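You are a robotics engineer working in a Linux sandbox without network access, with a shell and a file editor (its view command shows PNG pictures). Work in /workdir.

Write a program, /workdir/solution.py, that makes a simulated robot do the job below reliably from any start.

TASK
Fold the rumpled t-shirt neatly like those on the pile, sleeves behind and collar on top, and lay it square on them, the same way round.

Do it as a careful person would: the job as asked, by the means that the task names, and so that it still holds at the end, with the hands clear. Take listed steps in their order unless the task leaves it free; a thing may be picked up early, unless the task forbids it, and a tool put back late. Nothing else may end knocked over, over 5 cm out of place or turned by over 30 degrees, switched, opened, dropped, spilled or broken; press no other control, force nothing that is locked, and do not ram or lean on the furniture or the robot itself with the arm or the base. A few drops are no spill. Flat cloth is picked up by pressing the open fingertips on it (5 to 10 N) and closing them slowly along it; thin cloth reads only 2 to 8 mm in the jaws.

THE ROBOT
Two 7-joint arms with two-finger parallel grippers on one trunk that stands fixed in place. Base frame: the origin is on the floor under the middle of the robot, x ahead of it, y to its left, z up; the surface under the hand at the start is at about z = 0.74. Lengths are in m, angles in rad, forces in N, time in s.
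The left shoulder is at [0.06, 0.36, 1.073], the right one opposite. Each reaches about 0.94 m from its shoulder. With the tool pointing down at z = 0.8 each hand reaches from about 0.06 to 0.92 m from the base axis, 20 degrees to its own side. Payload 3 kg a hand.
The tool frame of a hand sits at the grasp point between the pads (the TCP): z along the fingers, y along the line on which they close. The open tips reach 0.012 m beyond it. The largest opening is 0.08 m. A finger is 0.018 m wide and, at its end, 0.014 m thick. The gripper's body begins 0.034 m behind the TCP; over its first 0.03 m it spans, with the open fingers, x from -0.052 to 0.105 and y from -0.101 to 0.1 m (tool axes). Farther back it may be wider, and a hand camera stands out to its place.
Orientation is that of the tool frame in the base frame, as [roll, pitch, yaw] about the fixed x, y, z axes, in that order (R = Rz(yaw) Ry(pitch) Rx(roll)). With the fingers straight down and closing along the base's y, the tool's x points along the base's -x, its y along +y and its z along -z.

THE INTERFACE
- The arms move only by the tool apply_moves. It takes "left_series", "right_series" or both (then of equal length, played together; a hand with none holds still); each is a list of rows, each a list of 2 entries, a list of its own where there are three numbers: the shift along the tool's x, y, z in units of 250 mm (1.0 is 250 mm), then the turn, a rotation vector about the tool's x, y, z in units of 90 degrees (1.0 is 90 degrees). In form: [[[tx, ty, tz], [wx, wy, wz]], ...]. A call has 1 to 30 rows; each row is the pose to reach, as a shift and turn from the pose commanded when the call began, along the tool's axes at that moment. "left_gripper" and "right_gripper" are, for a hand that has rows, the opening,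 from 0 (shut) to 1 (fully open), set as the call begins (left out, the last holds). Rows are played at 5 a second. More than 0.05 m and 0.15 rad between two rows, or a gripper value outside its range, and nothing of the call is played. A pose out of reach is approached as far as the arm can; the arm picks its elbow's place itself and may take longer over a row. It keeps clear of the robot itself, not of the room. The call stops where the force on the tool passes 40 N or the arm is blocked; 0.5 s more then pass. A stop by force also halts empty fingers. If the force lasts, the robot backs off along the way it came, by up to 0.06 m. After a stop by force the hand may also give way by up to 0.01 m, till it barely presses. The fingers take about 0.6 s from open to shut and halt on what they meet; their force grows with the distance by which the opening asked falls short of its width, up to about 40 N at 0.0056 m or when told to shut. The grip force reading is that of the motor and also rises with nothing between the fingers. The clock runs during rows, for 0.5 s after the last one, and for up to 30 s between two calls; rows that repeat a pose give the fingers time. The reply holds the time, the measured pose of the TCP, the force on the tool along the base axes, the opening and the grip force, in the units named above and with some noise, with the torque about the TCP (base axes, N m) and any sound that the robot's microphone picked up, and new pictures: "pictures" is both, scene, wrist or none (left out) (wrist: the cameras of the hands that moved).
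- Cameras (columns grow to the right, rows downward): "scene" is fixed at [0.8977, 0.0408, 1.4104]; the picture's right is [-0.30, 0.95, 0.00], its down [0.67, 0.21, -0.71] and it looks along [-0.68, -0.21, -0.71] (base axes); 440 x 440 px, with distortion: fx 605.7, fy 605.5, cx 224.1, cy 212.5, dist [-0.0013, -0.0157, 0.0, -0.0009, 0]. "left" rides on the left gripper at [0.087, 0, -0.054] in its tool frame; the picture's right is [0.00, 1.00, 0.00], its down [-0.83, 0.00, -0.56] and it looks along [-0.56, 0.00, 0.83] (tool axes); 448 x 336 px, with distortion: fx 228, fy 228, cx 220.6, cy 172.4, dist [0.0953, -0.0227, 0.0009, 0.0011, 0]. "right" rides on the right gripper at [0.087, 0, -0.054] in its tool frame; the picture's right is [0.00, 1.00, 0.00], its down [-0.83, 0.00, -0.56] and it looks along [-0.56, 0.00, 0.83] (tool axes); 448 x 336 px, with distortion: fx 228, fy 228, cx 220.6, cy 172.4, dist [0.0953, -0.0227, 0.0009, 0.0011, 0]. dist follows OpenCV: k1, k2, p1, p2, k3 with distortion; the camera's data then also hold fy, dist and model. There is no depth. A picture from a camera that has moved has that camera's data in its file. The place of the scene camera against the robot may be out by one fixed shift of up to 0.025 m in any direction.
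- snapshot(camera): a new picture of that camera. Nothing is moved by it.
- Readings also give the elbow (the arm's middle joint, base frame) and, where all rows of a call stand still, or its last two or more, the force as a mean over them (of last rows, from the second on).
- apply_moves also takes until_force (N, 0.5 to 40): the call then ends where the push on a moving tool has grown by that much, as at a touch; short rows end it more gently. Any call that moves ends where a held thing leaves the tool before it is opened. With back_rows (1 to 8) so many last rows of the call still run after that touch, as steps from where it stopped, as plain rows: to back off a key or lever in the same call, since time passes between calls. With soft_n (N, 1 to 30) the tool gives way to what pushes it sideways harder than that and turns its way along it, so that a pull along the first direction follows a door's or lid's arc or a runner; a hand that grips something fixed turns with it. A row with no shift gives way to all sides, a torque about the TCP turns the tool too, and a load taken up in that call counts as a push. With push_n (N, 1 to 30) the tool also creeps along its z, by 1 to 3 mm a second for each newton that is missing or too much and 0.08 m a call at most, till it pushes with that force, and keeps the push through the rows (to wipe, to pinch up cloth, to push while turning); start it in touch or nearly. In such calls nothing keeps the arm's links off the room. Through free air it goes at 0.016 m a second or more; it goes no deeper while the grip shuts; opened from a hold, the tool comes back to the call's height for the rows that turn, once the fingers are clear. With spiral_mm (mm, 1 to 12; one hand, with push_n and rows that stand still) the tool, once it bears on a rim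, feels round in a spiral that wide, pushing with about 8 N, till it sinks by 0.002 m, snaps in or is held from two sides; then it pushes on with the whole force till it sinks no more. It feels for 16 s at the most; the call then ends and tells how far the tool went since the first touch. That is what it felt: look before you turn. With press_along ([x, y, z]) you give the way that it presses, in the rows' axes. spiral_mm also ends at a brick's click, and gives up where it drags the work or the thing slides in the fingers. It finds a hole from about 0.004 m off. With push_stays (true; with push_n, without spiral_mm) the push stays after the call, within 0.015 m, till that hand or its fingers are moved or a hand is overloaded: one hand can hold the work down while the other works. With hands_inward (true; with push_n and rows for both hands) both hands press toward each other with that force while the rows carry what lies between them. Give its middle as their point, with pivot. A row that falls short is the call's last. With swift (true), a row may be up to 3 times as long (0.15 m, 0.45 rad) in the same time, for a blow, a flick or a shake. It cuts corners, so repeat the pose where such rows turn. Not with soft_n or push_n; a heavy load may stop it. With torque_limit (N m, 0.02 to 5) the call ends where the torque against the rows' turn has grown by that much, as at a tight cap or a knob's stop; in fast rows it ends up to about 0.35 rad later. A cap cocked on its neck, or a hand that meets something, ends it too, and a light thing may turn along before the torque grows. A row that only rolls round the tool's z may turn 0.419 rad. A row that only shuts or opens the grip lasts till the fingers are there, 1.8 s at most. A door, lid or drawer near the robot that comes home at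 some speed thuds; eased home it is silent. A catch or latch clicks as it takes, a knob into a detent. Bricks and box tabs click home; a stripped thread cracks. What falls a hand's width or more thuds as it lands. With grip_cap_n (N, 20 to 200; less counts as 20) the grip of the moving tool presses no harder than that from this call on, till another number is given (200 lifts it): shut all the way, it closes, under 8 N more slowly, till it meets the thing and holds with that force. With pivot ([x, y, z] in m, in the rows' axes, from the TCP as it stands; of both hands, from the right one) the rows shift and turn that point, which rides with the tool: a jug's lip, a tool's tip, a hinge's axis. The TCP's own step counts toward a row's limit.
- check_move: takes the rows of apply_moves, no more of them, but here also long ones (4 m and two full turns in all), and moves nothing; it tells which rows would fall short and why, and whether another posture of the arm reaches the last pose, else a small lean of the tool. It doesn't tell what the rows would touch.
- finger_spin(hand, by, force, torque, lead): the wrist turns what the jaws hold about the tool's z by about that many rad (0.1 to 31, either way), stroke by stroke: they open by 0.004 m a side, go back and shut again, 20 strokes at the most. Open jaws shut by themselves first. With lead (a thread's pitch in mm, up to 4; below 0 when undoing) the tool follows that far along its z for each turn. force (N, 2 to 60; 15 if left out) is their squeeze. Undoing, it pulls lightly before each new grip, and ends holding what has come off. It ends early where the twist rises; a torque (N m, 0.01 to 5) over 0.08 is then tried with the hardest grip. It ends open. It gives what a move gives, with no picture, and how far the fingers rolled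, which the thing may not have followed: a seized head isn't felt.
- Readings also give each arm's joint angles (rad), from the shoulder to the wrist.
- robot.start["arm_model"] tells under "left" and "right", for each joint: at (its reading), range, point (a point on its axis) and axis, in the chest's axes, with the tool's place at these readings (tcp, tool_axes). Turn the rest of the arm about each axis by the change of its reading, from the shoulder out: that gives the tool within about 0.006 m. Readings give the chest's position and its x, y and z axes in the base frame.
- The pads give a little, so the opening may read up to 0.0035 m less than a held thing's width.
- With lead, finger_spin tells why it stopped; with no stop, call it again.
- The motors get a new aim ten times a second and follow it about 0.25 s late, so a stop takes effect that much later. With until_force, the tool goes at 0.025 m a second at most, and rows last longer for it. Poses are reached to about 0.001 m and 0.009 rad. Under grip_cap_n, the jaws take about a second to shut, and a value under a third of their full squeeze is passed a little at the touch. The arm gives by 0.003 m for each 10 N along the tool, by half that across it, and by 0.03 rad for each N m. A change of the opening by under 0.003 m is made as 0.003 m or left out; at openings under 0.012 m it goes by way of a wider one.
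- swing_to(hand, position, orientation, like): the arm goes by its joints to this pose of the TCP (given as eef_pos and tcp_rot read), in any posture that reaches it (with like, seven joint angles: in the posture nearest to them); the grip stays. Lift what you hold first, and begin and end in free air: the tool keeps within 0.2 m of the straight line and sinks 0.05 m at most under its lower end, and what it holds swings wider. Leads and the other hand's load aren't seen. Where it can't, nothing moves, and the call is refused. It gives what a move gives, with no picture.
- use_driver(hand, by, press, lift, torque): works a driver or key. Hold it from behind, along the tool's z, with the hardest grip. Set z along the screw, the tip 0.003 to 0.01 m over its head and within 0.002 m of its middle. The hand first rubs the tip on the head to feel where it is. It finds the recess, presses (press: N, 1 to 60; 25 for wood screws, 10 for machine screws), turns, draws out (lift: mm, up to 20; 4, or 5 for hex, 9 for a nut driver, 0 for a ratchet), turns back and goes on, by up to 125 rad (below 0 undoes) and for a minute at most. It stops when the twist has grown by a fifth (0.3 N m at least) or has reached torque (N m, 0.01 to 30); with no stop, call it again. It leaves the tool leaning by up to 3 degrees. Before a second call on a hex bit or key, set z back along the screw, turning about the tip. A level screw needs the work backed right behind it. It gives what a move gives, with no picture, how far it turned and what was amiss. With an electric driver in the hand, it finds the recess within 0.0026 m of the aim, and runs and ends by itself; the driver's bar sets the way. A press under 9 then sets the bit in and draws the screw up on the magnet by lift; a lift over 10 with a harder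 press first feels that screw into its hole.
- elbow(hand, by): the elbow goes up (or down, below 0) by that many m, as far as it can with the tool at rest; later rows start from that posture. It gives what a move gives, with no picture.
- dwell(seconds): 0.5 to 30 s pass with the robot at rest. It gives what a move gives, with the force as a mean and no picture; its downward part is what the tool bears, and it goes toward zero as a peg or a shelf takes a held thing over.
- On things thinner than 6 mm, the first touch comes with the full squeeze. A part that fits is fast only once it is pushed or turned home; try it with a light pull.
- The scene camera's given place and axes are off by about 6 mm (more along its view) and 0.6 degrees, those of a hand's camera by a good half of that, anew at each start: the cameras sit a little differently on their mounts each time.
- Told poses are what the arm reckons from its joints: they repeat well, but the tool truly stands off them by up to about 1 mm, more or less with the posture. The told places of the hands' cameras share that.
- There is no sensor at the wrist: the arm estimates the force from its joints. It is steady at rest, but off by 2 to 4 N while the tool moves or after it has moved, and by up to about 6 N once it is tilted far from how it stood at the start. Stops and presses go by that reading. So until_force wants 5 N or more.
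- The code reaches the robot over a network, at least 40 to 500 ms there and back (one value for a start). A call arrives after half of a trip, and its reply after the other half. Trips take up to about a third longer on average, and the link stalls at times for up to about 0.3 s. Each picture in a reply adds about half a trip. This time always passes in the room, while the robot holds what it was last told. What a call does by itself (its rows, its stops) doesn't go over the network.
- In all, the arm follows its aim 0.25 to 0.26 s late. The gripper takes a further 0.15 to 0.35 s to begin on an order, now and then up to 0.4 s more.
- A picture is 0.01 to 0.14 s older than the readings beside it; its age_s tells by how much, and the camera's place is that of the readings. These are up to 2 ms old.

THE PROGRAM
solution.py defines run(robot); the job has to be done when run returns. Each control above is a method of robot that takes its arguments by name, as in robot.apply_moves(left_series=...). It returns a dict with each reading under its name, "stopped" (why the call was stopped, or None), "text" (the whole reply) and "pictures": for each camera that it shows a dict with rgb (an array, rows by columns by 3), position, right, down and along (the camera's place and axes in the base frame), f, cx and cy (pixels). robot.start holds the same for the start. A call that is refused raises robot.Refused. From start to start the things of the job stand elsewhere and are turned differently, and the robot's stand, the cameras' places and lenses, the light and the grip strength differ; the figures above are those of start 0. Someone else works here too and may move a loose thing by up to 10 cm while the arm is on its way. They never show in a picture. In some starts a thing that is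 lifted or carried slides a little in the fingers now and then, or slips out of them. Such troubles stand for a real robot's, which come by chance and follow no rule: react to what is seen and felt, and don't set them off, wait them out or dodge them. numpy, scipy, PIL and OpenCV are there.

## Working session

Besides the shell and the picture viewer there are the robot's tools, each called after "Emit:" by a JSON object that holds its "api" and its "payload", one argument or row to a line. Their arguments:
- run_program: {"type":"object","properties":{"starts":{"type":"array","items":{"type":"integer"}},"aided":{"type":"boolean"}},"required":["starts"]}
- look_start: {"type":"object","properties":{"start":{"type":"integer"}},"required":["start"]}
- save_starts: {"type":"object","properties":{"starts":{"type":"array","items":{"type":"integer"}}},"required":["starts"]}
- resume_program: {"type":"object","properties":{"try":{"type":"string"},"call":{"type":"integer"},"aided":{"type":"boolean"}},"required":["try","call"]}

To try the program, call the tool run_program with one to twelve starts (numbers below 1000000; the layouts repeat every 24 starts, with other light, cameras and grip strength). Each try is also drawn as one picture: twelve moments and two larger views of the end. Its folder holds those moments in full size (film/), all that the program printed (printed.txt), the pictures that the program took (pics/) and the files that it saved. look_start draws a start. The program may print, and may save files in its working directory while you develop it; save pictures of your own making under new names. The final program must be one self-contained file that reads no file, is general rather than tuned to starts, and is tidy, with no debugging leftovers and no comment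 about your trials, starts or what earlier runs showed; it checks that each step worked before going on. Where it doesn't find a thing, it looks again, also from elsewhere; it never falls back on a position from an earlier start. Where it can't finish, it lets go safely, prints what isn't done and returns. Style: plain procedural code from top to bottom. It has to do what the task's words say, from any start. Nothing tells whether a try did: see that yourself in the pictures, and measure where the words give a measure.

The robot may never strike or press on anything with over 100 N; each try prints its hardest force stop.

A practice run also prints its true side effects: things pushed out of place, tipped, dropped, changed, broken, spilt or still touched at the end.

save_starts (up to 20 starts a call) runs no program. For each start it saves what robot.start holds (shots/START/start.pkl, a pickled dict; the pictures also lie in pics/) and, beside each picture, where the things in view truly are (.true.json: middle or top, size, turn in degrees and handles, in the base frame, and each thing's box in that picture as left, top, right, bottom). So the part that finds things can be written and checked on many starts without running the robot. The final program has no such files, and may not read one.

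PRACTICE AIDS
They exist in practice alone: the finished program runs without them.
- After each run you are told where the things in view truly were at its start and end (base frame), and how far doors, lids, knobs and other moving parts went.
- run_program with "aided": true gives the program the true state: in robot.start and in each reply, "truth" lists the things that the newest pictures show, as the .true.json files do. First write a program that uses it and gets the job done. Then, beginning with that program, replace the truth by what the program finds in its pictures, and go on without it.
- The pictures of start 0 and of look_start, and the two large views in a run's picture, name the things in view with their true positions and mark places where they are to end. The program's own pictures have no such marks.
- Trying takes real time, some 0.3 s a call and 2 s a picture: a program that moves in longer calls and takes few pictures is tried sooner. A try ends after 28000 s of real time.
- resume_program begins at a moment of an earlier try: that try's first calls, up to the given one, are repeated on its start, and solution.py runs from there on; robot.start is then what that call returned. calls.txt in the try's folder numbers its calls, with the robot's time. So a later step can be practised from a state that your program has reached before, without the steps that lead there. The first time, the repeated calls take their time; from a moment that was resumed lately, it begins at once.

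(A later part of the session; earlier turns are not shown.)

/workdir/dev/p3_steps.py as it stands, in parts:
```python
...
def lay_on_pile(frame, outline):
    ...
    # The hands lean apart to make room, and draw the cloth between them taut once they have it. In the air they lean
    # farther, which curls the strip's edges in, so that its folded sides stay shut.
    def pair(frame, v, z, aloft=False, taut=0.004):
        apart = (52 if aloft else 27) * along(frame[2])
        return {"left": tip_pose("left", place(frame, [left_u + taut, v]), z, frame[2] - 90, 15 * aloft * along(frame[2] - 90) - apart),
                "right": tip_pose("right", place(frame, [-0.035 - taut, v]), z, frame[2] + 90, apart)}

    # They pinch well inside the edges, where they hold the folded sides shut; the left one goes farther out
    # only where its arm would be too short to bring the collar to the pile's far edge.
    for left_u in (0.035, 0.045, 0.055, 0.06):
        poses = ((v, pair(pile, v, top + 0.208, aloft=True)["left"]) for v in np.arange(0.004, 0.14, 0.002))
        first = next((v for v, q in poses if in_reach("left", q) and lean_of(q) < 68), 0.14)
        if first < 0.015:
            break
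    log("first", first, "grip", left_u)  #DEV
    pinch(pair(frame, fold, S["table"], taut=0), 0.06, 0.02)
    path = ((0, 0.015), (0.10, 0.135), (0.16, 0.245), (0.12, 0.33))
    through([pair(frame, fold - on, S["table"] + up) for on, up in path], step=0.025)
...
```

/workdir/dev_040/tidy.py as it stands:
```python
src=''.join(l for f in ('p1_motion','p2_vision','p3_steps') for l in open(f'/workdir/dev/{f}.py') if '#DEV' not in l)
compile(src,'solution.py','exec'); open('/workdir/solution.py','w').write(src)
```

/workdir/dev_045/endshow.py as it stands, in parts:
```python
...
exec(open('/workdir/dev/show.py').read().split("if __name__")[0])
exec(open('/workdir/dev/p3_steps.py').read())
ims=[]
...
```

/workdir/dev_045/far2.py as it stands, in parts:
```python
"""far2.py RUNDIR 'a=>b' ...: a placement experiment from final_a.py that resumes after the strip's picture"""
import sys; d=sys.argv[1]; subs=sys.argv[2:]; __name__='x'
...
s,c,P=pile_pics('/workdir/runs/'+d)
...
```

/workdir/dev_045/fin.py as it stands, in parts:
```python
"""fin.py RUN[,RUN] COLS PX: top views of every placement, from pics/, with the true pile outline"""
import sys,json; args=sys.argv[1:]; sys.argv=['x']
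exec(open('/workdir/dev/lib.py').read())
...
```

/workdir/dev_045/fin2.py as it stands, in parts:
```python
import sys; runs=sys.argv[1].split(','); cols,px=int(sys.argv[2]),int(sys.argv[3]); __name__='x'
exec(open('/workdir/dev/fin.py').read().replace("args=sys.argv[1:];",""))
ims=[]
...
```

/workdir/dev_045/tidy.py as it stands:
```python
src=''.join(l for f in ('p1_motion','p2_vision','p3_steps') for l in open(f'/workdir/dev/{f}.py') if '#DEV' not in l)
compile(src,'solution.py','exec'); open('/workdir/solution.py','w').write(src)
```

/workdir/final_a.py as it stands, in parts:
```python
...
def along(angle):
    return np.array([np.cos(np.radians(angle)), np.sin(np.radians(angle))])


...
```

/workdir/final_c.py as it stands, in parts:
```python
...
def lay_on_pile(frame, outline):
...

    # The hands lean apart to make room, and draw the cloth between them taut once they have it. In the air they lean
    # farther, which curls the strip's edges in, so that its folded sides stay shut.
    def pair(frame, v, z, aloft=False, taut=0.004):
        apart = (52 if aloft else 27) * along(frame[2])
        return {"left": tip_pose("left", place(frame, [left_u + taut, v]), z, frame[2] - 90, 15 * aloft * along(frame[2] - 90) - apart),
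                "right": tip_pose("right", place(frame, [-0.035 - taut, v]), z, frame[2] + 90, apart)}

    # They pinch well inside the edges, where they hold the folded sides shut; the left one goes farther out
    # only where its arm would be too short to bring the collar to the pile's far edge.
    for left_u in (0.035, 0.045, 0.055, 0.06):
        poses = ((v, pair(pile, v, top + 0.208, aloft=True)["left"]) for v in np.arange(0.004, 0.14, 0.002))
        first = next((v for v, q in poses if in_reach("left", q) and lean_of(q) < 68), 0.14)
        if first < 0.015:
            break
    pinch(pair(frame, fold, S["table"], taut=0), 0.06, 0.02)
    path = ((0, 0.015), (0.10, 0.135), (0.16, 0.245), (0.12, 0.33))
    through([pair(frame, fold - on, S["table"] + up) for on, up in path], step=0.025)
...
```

View /workdir/tmp/m.png

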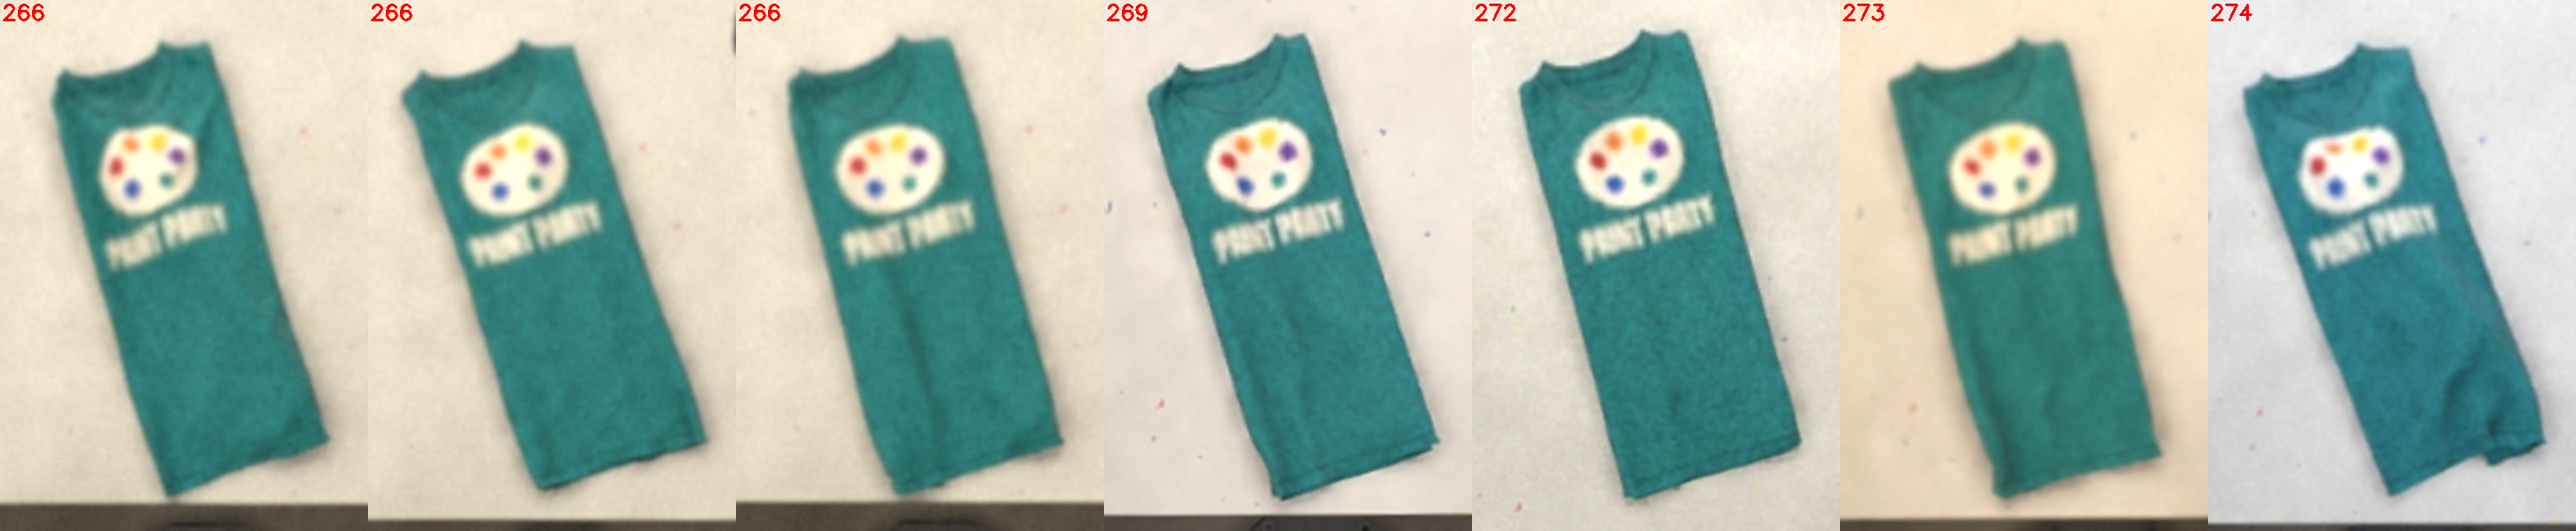

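```bash
cd /workdir; cp -r dev dev_046; python3 - <<'E'
p='/workdir/dev/p3_steps.py'; s=open(p).read()
def rep(a,b):
    global s
    assert s.count(a)==1,a; s=s.replace(a,b)
rep("apart = (52 if aloft else 27) * along(frame[2])","apart = (curl if aloft else 27) * along(frame[2])")
rep("for left_u in (0.035, 0.045, 0.055, 0.06):","for left_u, curl in ((0.035, 46), (0.045, 40), (0.055, 34), (0.06, 31)):")
rep('''    # only where its arm would be too short to bring the collar to the pile's far edge.''','''    # only where its arm would be too short to bring the collar to the pile's far edge; that arm then leans of itself.''')
open(p,'w').write(s)
E
python3 dev/tidy.py; cp solution.py final_d.py; sed -i 's#final_a.py#final_d.py#' dev/far2.py; python3 dev/far2.py 046_start266; python3 - <<'E'
import json
print(open('/workdir/runs/046_start266/calls.txt').read().split('\n')[83:90])
E
tail -14 solution.py
```

```text
['375 1005.6 s snapshot', '385 1034.1 s snapshot', '395 1062.9 s snapshot', '397 1066.3 s snapshot', '412 1113.6 s snapshot']
['84 225.9 s apply_moves', '85 231.2 s apply_moves', '86 231.4 s snapshot', '87 235.2 s apply_moves', '88 235.4 s snapshot', '89 238.4 s swing_to', '90 241.1 s swing_to']
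        go({hand: [above_things(hand), parking(hand)]}, grip={hand: 1})
    print(outcome)

def job():
    S.update(table=0.7415, near=0.367, pile=dict(middle=np.array([0.587, -0.442]), top=0.7985))
    S["aside"] = max(0.02, -0.442 + 0.09 + 0.25)
    S["bench"] = np.array([*([max(S["near"] + 0.04, 0.365), S["aside"]] + LENGTH * along(SLANT)), SLANT])
    S["shirt"] = place(S["bench"], [0, 0.24])
    S["pile"].update(angle=0.0, width=0.18, length=0.215)
    o = find_shirt()["outline"]
    m, sz, a = cv2.minAreaRect(o.astype(np.float32)); a = wrap(2 * (a + 90 * (sz[1] > sz[0]))) / 2
    fr = np.array([*neck_of(o, np.array([*(m + along(a) * max(sz) / 2), a]))[0], a])
    lay_on_pile(moved(fr, sides_of(o, fr).mean(0)), o)
    return lies_square()
```

Emit:
{"api": "resume_program", "payload": {
  "try": "046_start266",
  "call": 86
}}

```text
start 266: the program ran to its end; ended at 288 s after 21 calls; force stops 0; side effects: none; picture: runs/047_start266/film.png
truly, at the start (base frame, m): teal t-shirt middle [0.656, 0.012, 0.77], its own corners (two of the hem, then the upper outer ends) [[0.62, 0.008, 0.741], [0.604, 0.065, 0.742], [0.603, 0.023, 0.763], [0.687, 0.027, 0.741]], the middle of its top edge [0.66, 0.084, 0.743], 21% lying open; folded teal t-shirt middle [0.587, -0.442, 0.792], turned -90.0 degrees; folded teal t-shirt middle [0.6, -0.443, 0.771], turned -89.0 degrees; folded teal t-shirt middle [0.591, -0.44, 0.75], turned -91.0 degrees
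truly, at the end (base frame, m): teal t-shirt middle [0.568, -0.448, 0.819], its own corners (two of the hem, then the upper outer ends) [[0.613, -0.43, 0.804], [0.601, -0.502, 0.804], [0.62, -0.426, 0.803], [0.637, -0.459, 0.814]], the middle of its top edge [0.68, -0.446, 0.805], 30% lying open; folded teal t-shirt middle [0.587, -0.442, 0.792], turned -90.0 degrees; folded teal t-shirt middle [0.6, -0.443, 0.771], turned -89.0 degrees; folded teal t-shirt middle [0.591, -0.44, 0.75], turned -91.0 degrees
On the pile: 20.0 x 22.4 cm, 1.2 cm to the left, -0.1 cm short, 86% of the print shows, 37 square cm creased.
False
```

```bash
cd /workdir; python3 dev/fin2.py 047,046_start266 2 600
```

```text
047   -98   -96   -97    90    97   102    11   235 fill 0.88
046_start266   -84   -82   -80    90   101   108    15   233 fill 0.87
```

View /workdir/tmp/m.png

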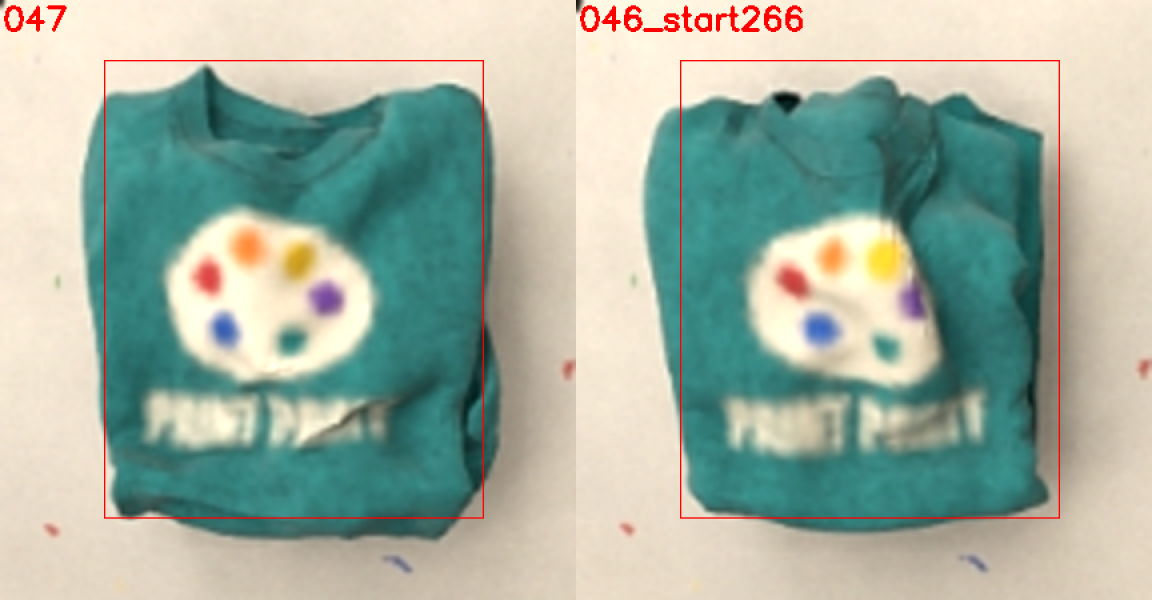

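View /workdir/runs/047_start266/film.png

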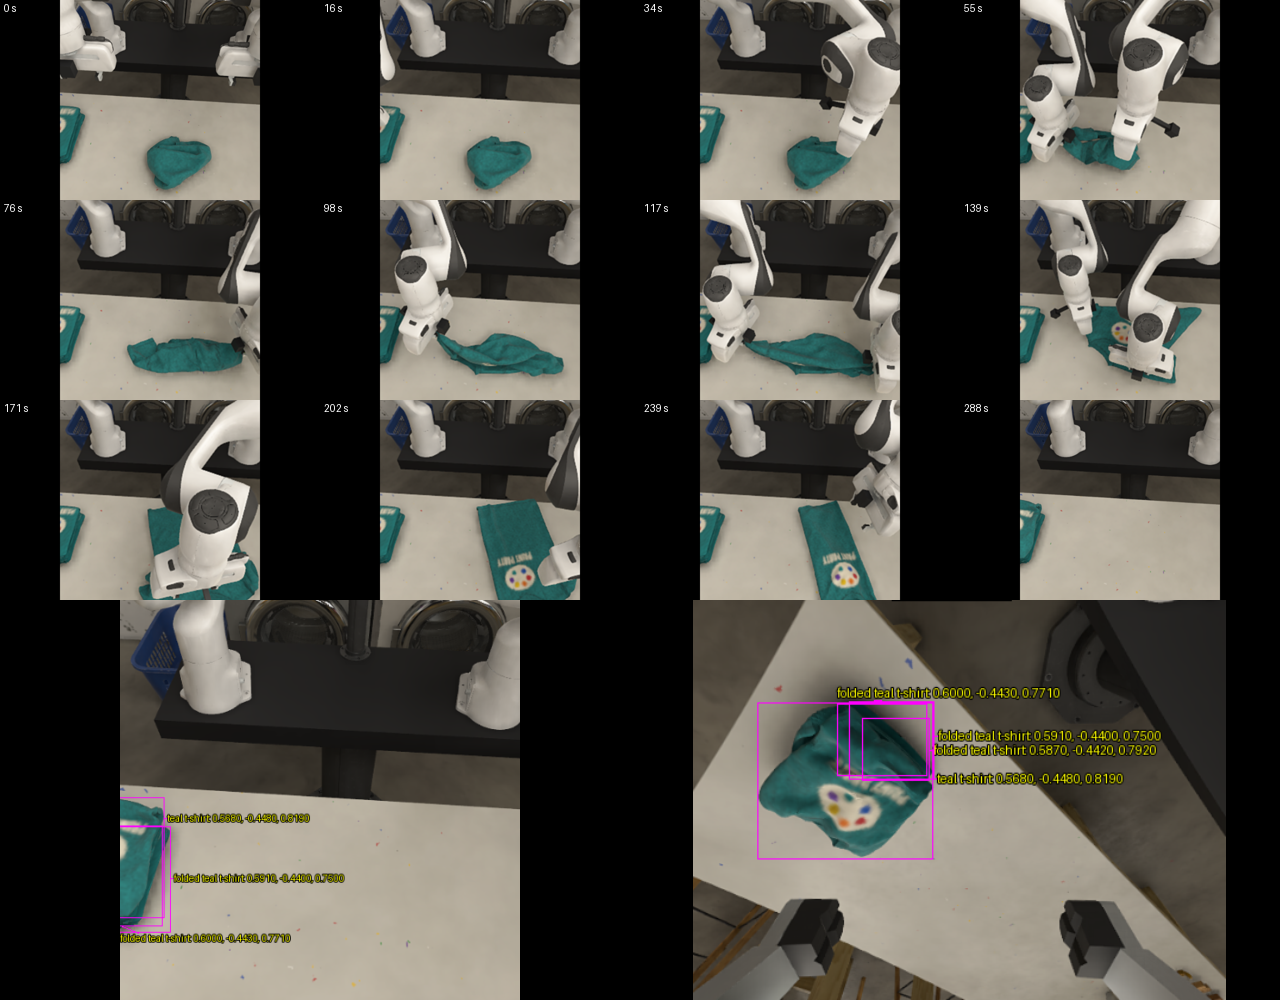

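```bash
cd /workdir; python3 dev/far2.py 046_start266 '(0.045, 40), (0.055, 34), (0.06, 31)=>(0.045, 46), (0.055, 46), (0.06, 46)' '[-0.035 - taut, v]=>[-0.05 - taut, v]'
```

```text
['375 1005.6 s snapshot', '385 1034.1 s snapshot', '395 1062.9 s snapshot', '397 1066.3 s snapshot', '412 1113.6 s snapshot']
```

Emit:
{"api": "resume_program", "payload": {
  "try": "046_start266",
  "call": 86
}}

```text
start 266: the program ran to its end; ended at 287 s after 21 calls; force stops 0; side effects: none; picture: runs/048_start266/film.png
truly, at the start (base frame, m): teal t-shirt middle [0.656, 0.012, 0.77], its own corners (two of the hem, then the upper outer ends) [[0.62, 0.008, 0.741], [0.604, 0.065, 0.742], [0.603, 0.023, 0.763], [0.687, 0.027, 0.741]], the middle of its top edge [0.66, 0.084, 0.743], 21% lying open; folded teal t-shirt middle [0.587, -0.442, 0.792], turned -90.0 degrees; folded teal t-shirt middle [0.6, -0.443, 0.771], turned -89.0 degrees; folded teal t-shirt middle [0.591, -0.44, 0.75], turned -91.0 degrees
truly, at the end (base frame, m): teal t-shirt middle [0.567, -0.449, 0.822], its own corners (two of the hem, then the upper outer ends) [[0.599, -0.435, 0.804], [0.589, -0.493, 0.804], [0.603, -0.417, 0.806], [0.636, -0.454, 0.806]], the middle of its top edge [0.691, -0.461, 0.809], 26% lying open; folded teal t-shirt middle [0.587, -0.442, 0.792], turned -90.0 degrees; folded teal t-shirt middle [0.6, -0.443, 0.771], turned -89.0 degrees
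On the pile: 18.8 x 23.0 cm, 0.6 cm to the left, 0.1 cm short, 90% of the print shows, 13 square cm creased.
True
```

```bash
cd /workdir; python3 dev/fin2.py 047,048 2 600; python3 - <<'E'
import sys; __name__='x'
exec(open('/workdir/dev/fin.py').read().replace("args=sys.argv[1:];",""))
E
ls runs/048_start266/pics; cp tmp/m.png tmp/m1.png; python3 - <<'E'
from PIL import Image
import glob
fs=[sorted(glob.glob(f'/workdir/runs/{r}/pics/*_right.png'))[-1] for r in ('047_start266','048_start266')]+['/workdir/runs/046_start266/pics/134_right.png']
W=Image.new('RGB',(1800,600))
for i,f in enumerate(fs): W.paste(Image.open(f).convert('RGB').crop((134,78,314,258)).resize((600,600),Image.LANCZOS),(600*i,0))
W.save('/workdir/tmp/m.png')
E
```

```text
047   -98   -96   -97    90    97   102    11   235 fill 0.88
048   -98   -91   -79    86    88    90     5   235 fill 0.87
116_left.json
116_left.png
118_left.json
118_left.png
120_right.json
120_right.png
138_right.json
138_right.png
```

View /workdir/tmp/m.png

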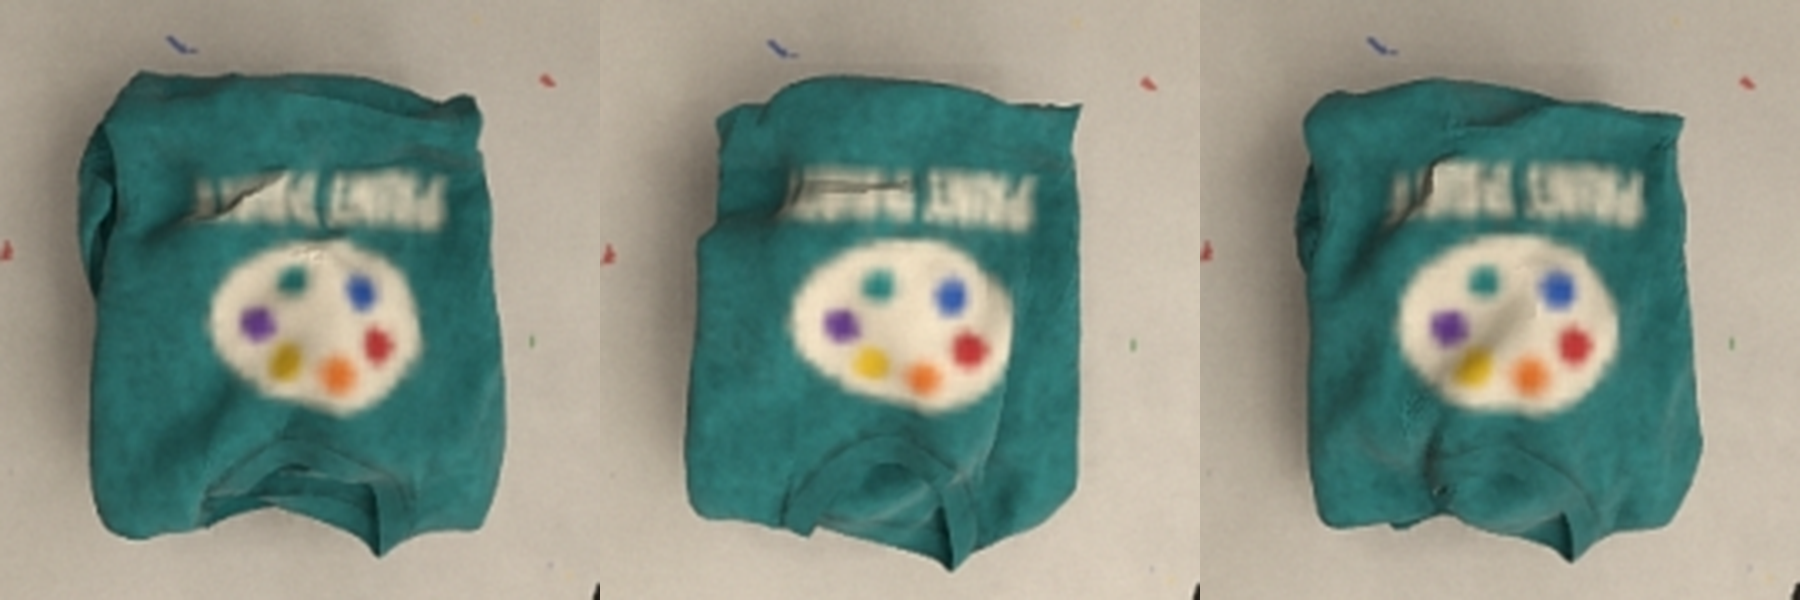

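```bash
cd /workdir; cp dev_046/p3_steps.py dev/p3_steps.py; python3 - <<'E'
p='/workdir/dev/p3_steps.py'; s=open(p).read()
def rep(a,b):
    global s
    assert s.count(a)==1,a; s=s.replace(a,b)
rep("apart = (52 if aloft else 27) * along(frame[2])","apart = (curl if aloft else 27) * along(frame[2])")
rep("[-0.035 - taut, v]","[right_u - taut, v]")
rep("for left_u in (0.035, 0.045, 0.055, 0.06):","for left_u, right_u, curl in ((0.035, -0.035, 52), (0.045, -0.041, 50), (0.055, -0.047, 47), (0.06, -0.05, 46)):")
rep('''    # They pinch well inside the edges, where they hold the folded sides shut; the left one goes farther out
    # only where its arm would be too short to bring the collar to the pile's far edge.''','''    # They pinch well inside the edges, where they hold the folded sides shut, and farther out only where
    # the left arm would be too short to bring the collar to the pile's far edge.''')
open(p,'w').write(s)
E
python3 dev/tidy.py; cp solution.py final_d.py; diff final_c.py final_d.py; python3 dev/mock.py 1,5,17,18; python3 dev/far2.py 046_start265
```

```text
851c851
<         apart = (52 if aloft else 27) * along(frame[2])
---
>         apart = (curl if aloft else 27) * along(frame[2])
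853c853
<                 "right": tip_pose("right", place(frame, [-0.035 - taut, v]), z, frame[2] + 90, apart)}
---
>                 "right": tip_pose("right", place(frame, [right_u - taut, v]), z, frame[2] + 90, apart)}
855,857c855,857
<     # They pinch well inside the edges, where they hold the folded sides shut; the left one goes farther out
<     # only where its arm would be too short to bring the collar to the pile's far edge.
<     for left_u in (0.035, 0.045, 0.055, 0.06):
---
>     # They pinch well inside the edges, where they hold the folded sides shut, and farther out only where
>     # the left arm would be too short to bring the collar to the pile's far edge.
>     for left_u, right_u, curl in ((0.035, -0.035, 52), (0.045, -0.041, 50), (0.055, -0.047, 47), (0.06, -0.05, 46)):
1 t 295 ['Untangling the shirt', 'Turning the shirt face up', 'Laying the shirt out by it', 'Folding the shirt', 'On the pile: 16.0 x 19.0 c', 'Not done: the shirt lies f']
5 t 270 ['Untangling the shirt', 'Turning the shirt face up', 'Laying the shirt out by it', 'Folding the shirt', 'On the pile: 16.0 x 19.0 c', 'Not done: the shirt lies f']
17 t 297 ['Untangling the shirt', 'Turning the shirt face up', 'Laying the shirt out by it', 'Folding the shirt', 'On the pile: 16.0 x 19.0 c', 'Not done: the shirt lies f']
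18 t 298 ['Untangling the shirt', 'Turning the shirt face up', 'Laying the shirt out by it', 'Folding the shirt', 'On the pile: 16.0 x 19.0 c', 'Not done: the shirt lies f']
['66 177.7 s snapshot', '77 213.4 s snapshot', '87 244.9 s snapshot', '89 248.6 s snapshot', '103 294.4 s snapshot']
```

Emit:
{"api": "resume_program", "payload": {
  "try": "046_start265",
  "call": 87
}}

```text
start 265: the program ran to its end; ended at 301 s after 20 calls; force stops 0; side effects: none; picture: runs/049_start265/film.png
truly, at the start (base frame, m): teal t-shirt middle [0.63, 0.047, 0.77], its own corners (two of the hem, then the upper outer ends) [[0.593, 0.047, 0.741], [0.585, 0.105, 0.742], [0.578, 0.064, 0.763], [0.662, 0.057, 0.741]], the middle of its top edge [0.642, 0.118, 0.743], 21% lying open; folded teal t-shirt middle [0.587, -0.442, 0.792], turned -90.0 degrees; folded teal t-shirt middle [0.6, -0.443, 0.771], turned -89.0 degrees; folded teal t-shirt middle [0.591, -0.44, 0.75], turned -91.0 degrees
truly, at the end (base frame, m): teal t-shirt middle [0.57, -0.436, 0.82], its own corners (two of the hem, then the upper outer ends) [[0.635, -0.403, 0.808], [0.625, -0.48, 0.809], [0.626, -0.414, 0.806], [0.645, -0.435, 0.828]], the middle of its top edge [0.678, -0.441, 0.808], 28% lying open; folded teal t-shirt middle [0.587, -0.442, 0.792], turned -90.0 degrees; folded teal t-shirt middle [0.6, -0.443, 0.771], turned -89.0 degrees; folded teal t-shirt middle [0.591, -0.44, 0.75], turned -91.0 degrees
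On the pile: 19.5 x 22.0 cm, -0.3 cm to the left, 0.5 cm short, 100% of the print shows, 4 square cm creased.
True
```

```bash
cd /workdir; cp final_d.py solution.py; python3 dev/fin2.py 049,046_start265 2 600; cmp solution.py final_d.py && echo restored
```

```text
049   -91   -84   -81    92    99   104    19   239 fill 0.86
046_start265   -86   -82   -80    93    99   102    17   241 fill 0.89
restored
```

View /workdir/tmp/m.png

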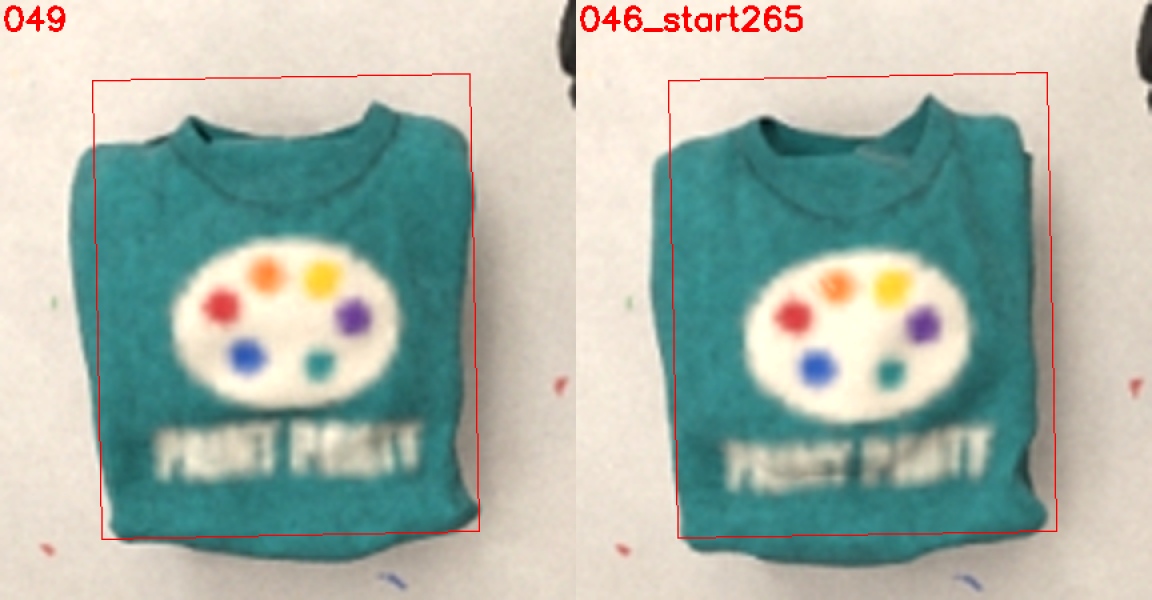

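```bash
cd /workdir; python3 dev/tidy.py; cmp solution.py final_d.py && echo "same as candidate"; python3 -m py_compile solution.py && echo compiles; grep -nE "#DEV|\blog\(|\bnote\(|open\(|pickle|truth|imwrite|\.save\(" solution.py; grep -c "^def job" solution.py; diff final_c.py solution.py | grep -c '^>'; timeout 100 python3 dev/mock.py 1,11 | cut -c1-110; tail -12 solution.py
```

```text
same as candidate
compiles
1
5
1 t 295 ['Untangling the shirt', 'Turning the shirt face up', 'Laying the shirt out by it', 'Folding the shirt
11 t 272 ['Untangling the shirt', 'Turning the shirt face up', 'Laying the shirt out by it', 'Folding the shir


def run(robot):
    S.update(robot=robot, now=robot.start, table=0.74, aside=0.0)
    S["aim"] = {hand: measured(hand) for hand in HANDS}
    try:
        outcome = job()
    except (Trouble, robot.Refused) as trouble:
        outcome = f"Not done: the shirt is not folded and piled, because {trouble}."
    for hand in HANDS:
        go({hand: [above_things(hand), parking(hand)]}, grip={hand: 1})
    print(outcome)
```

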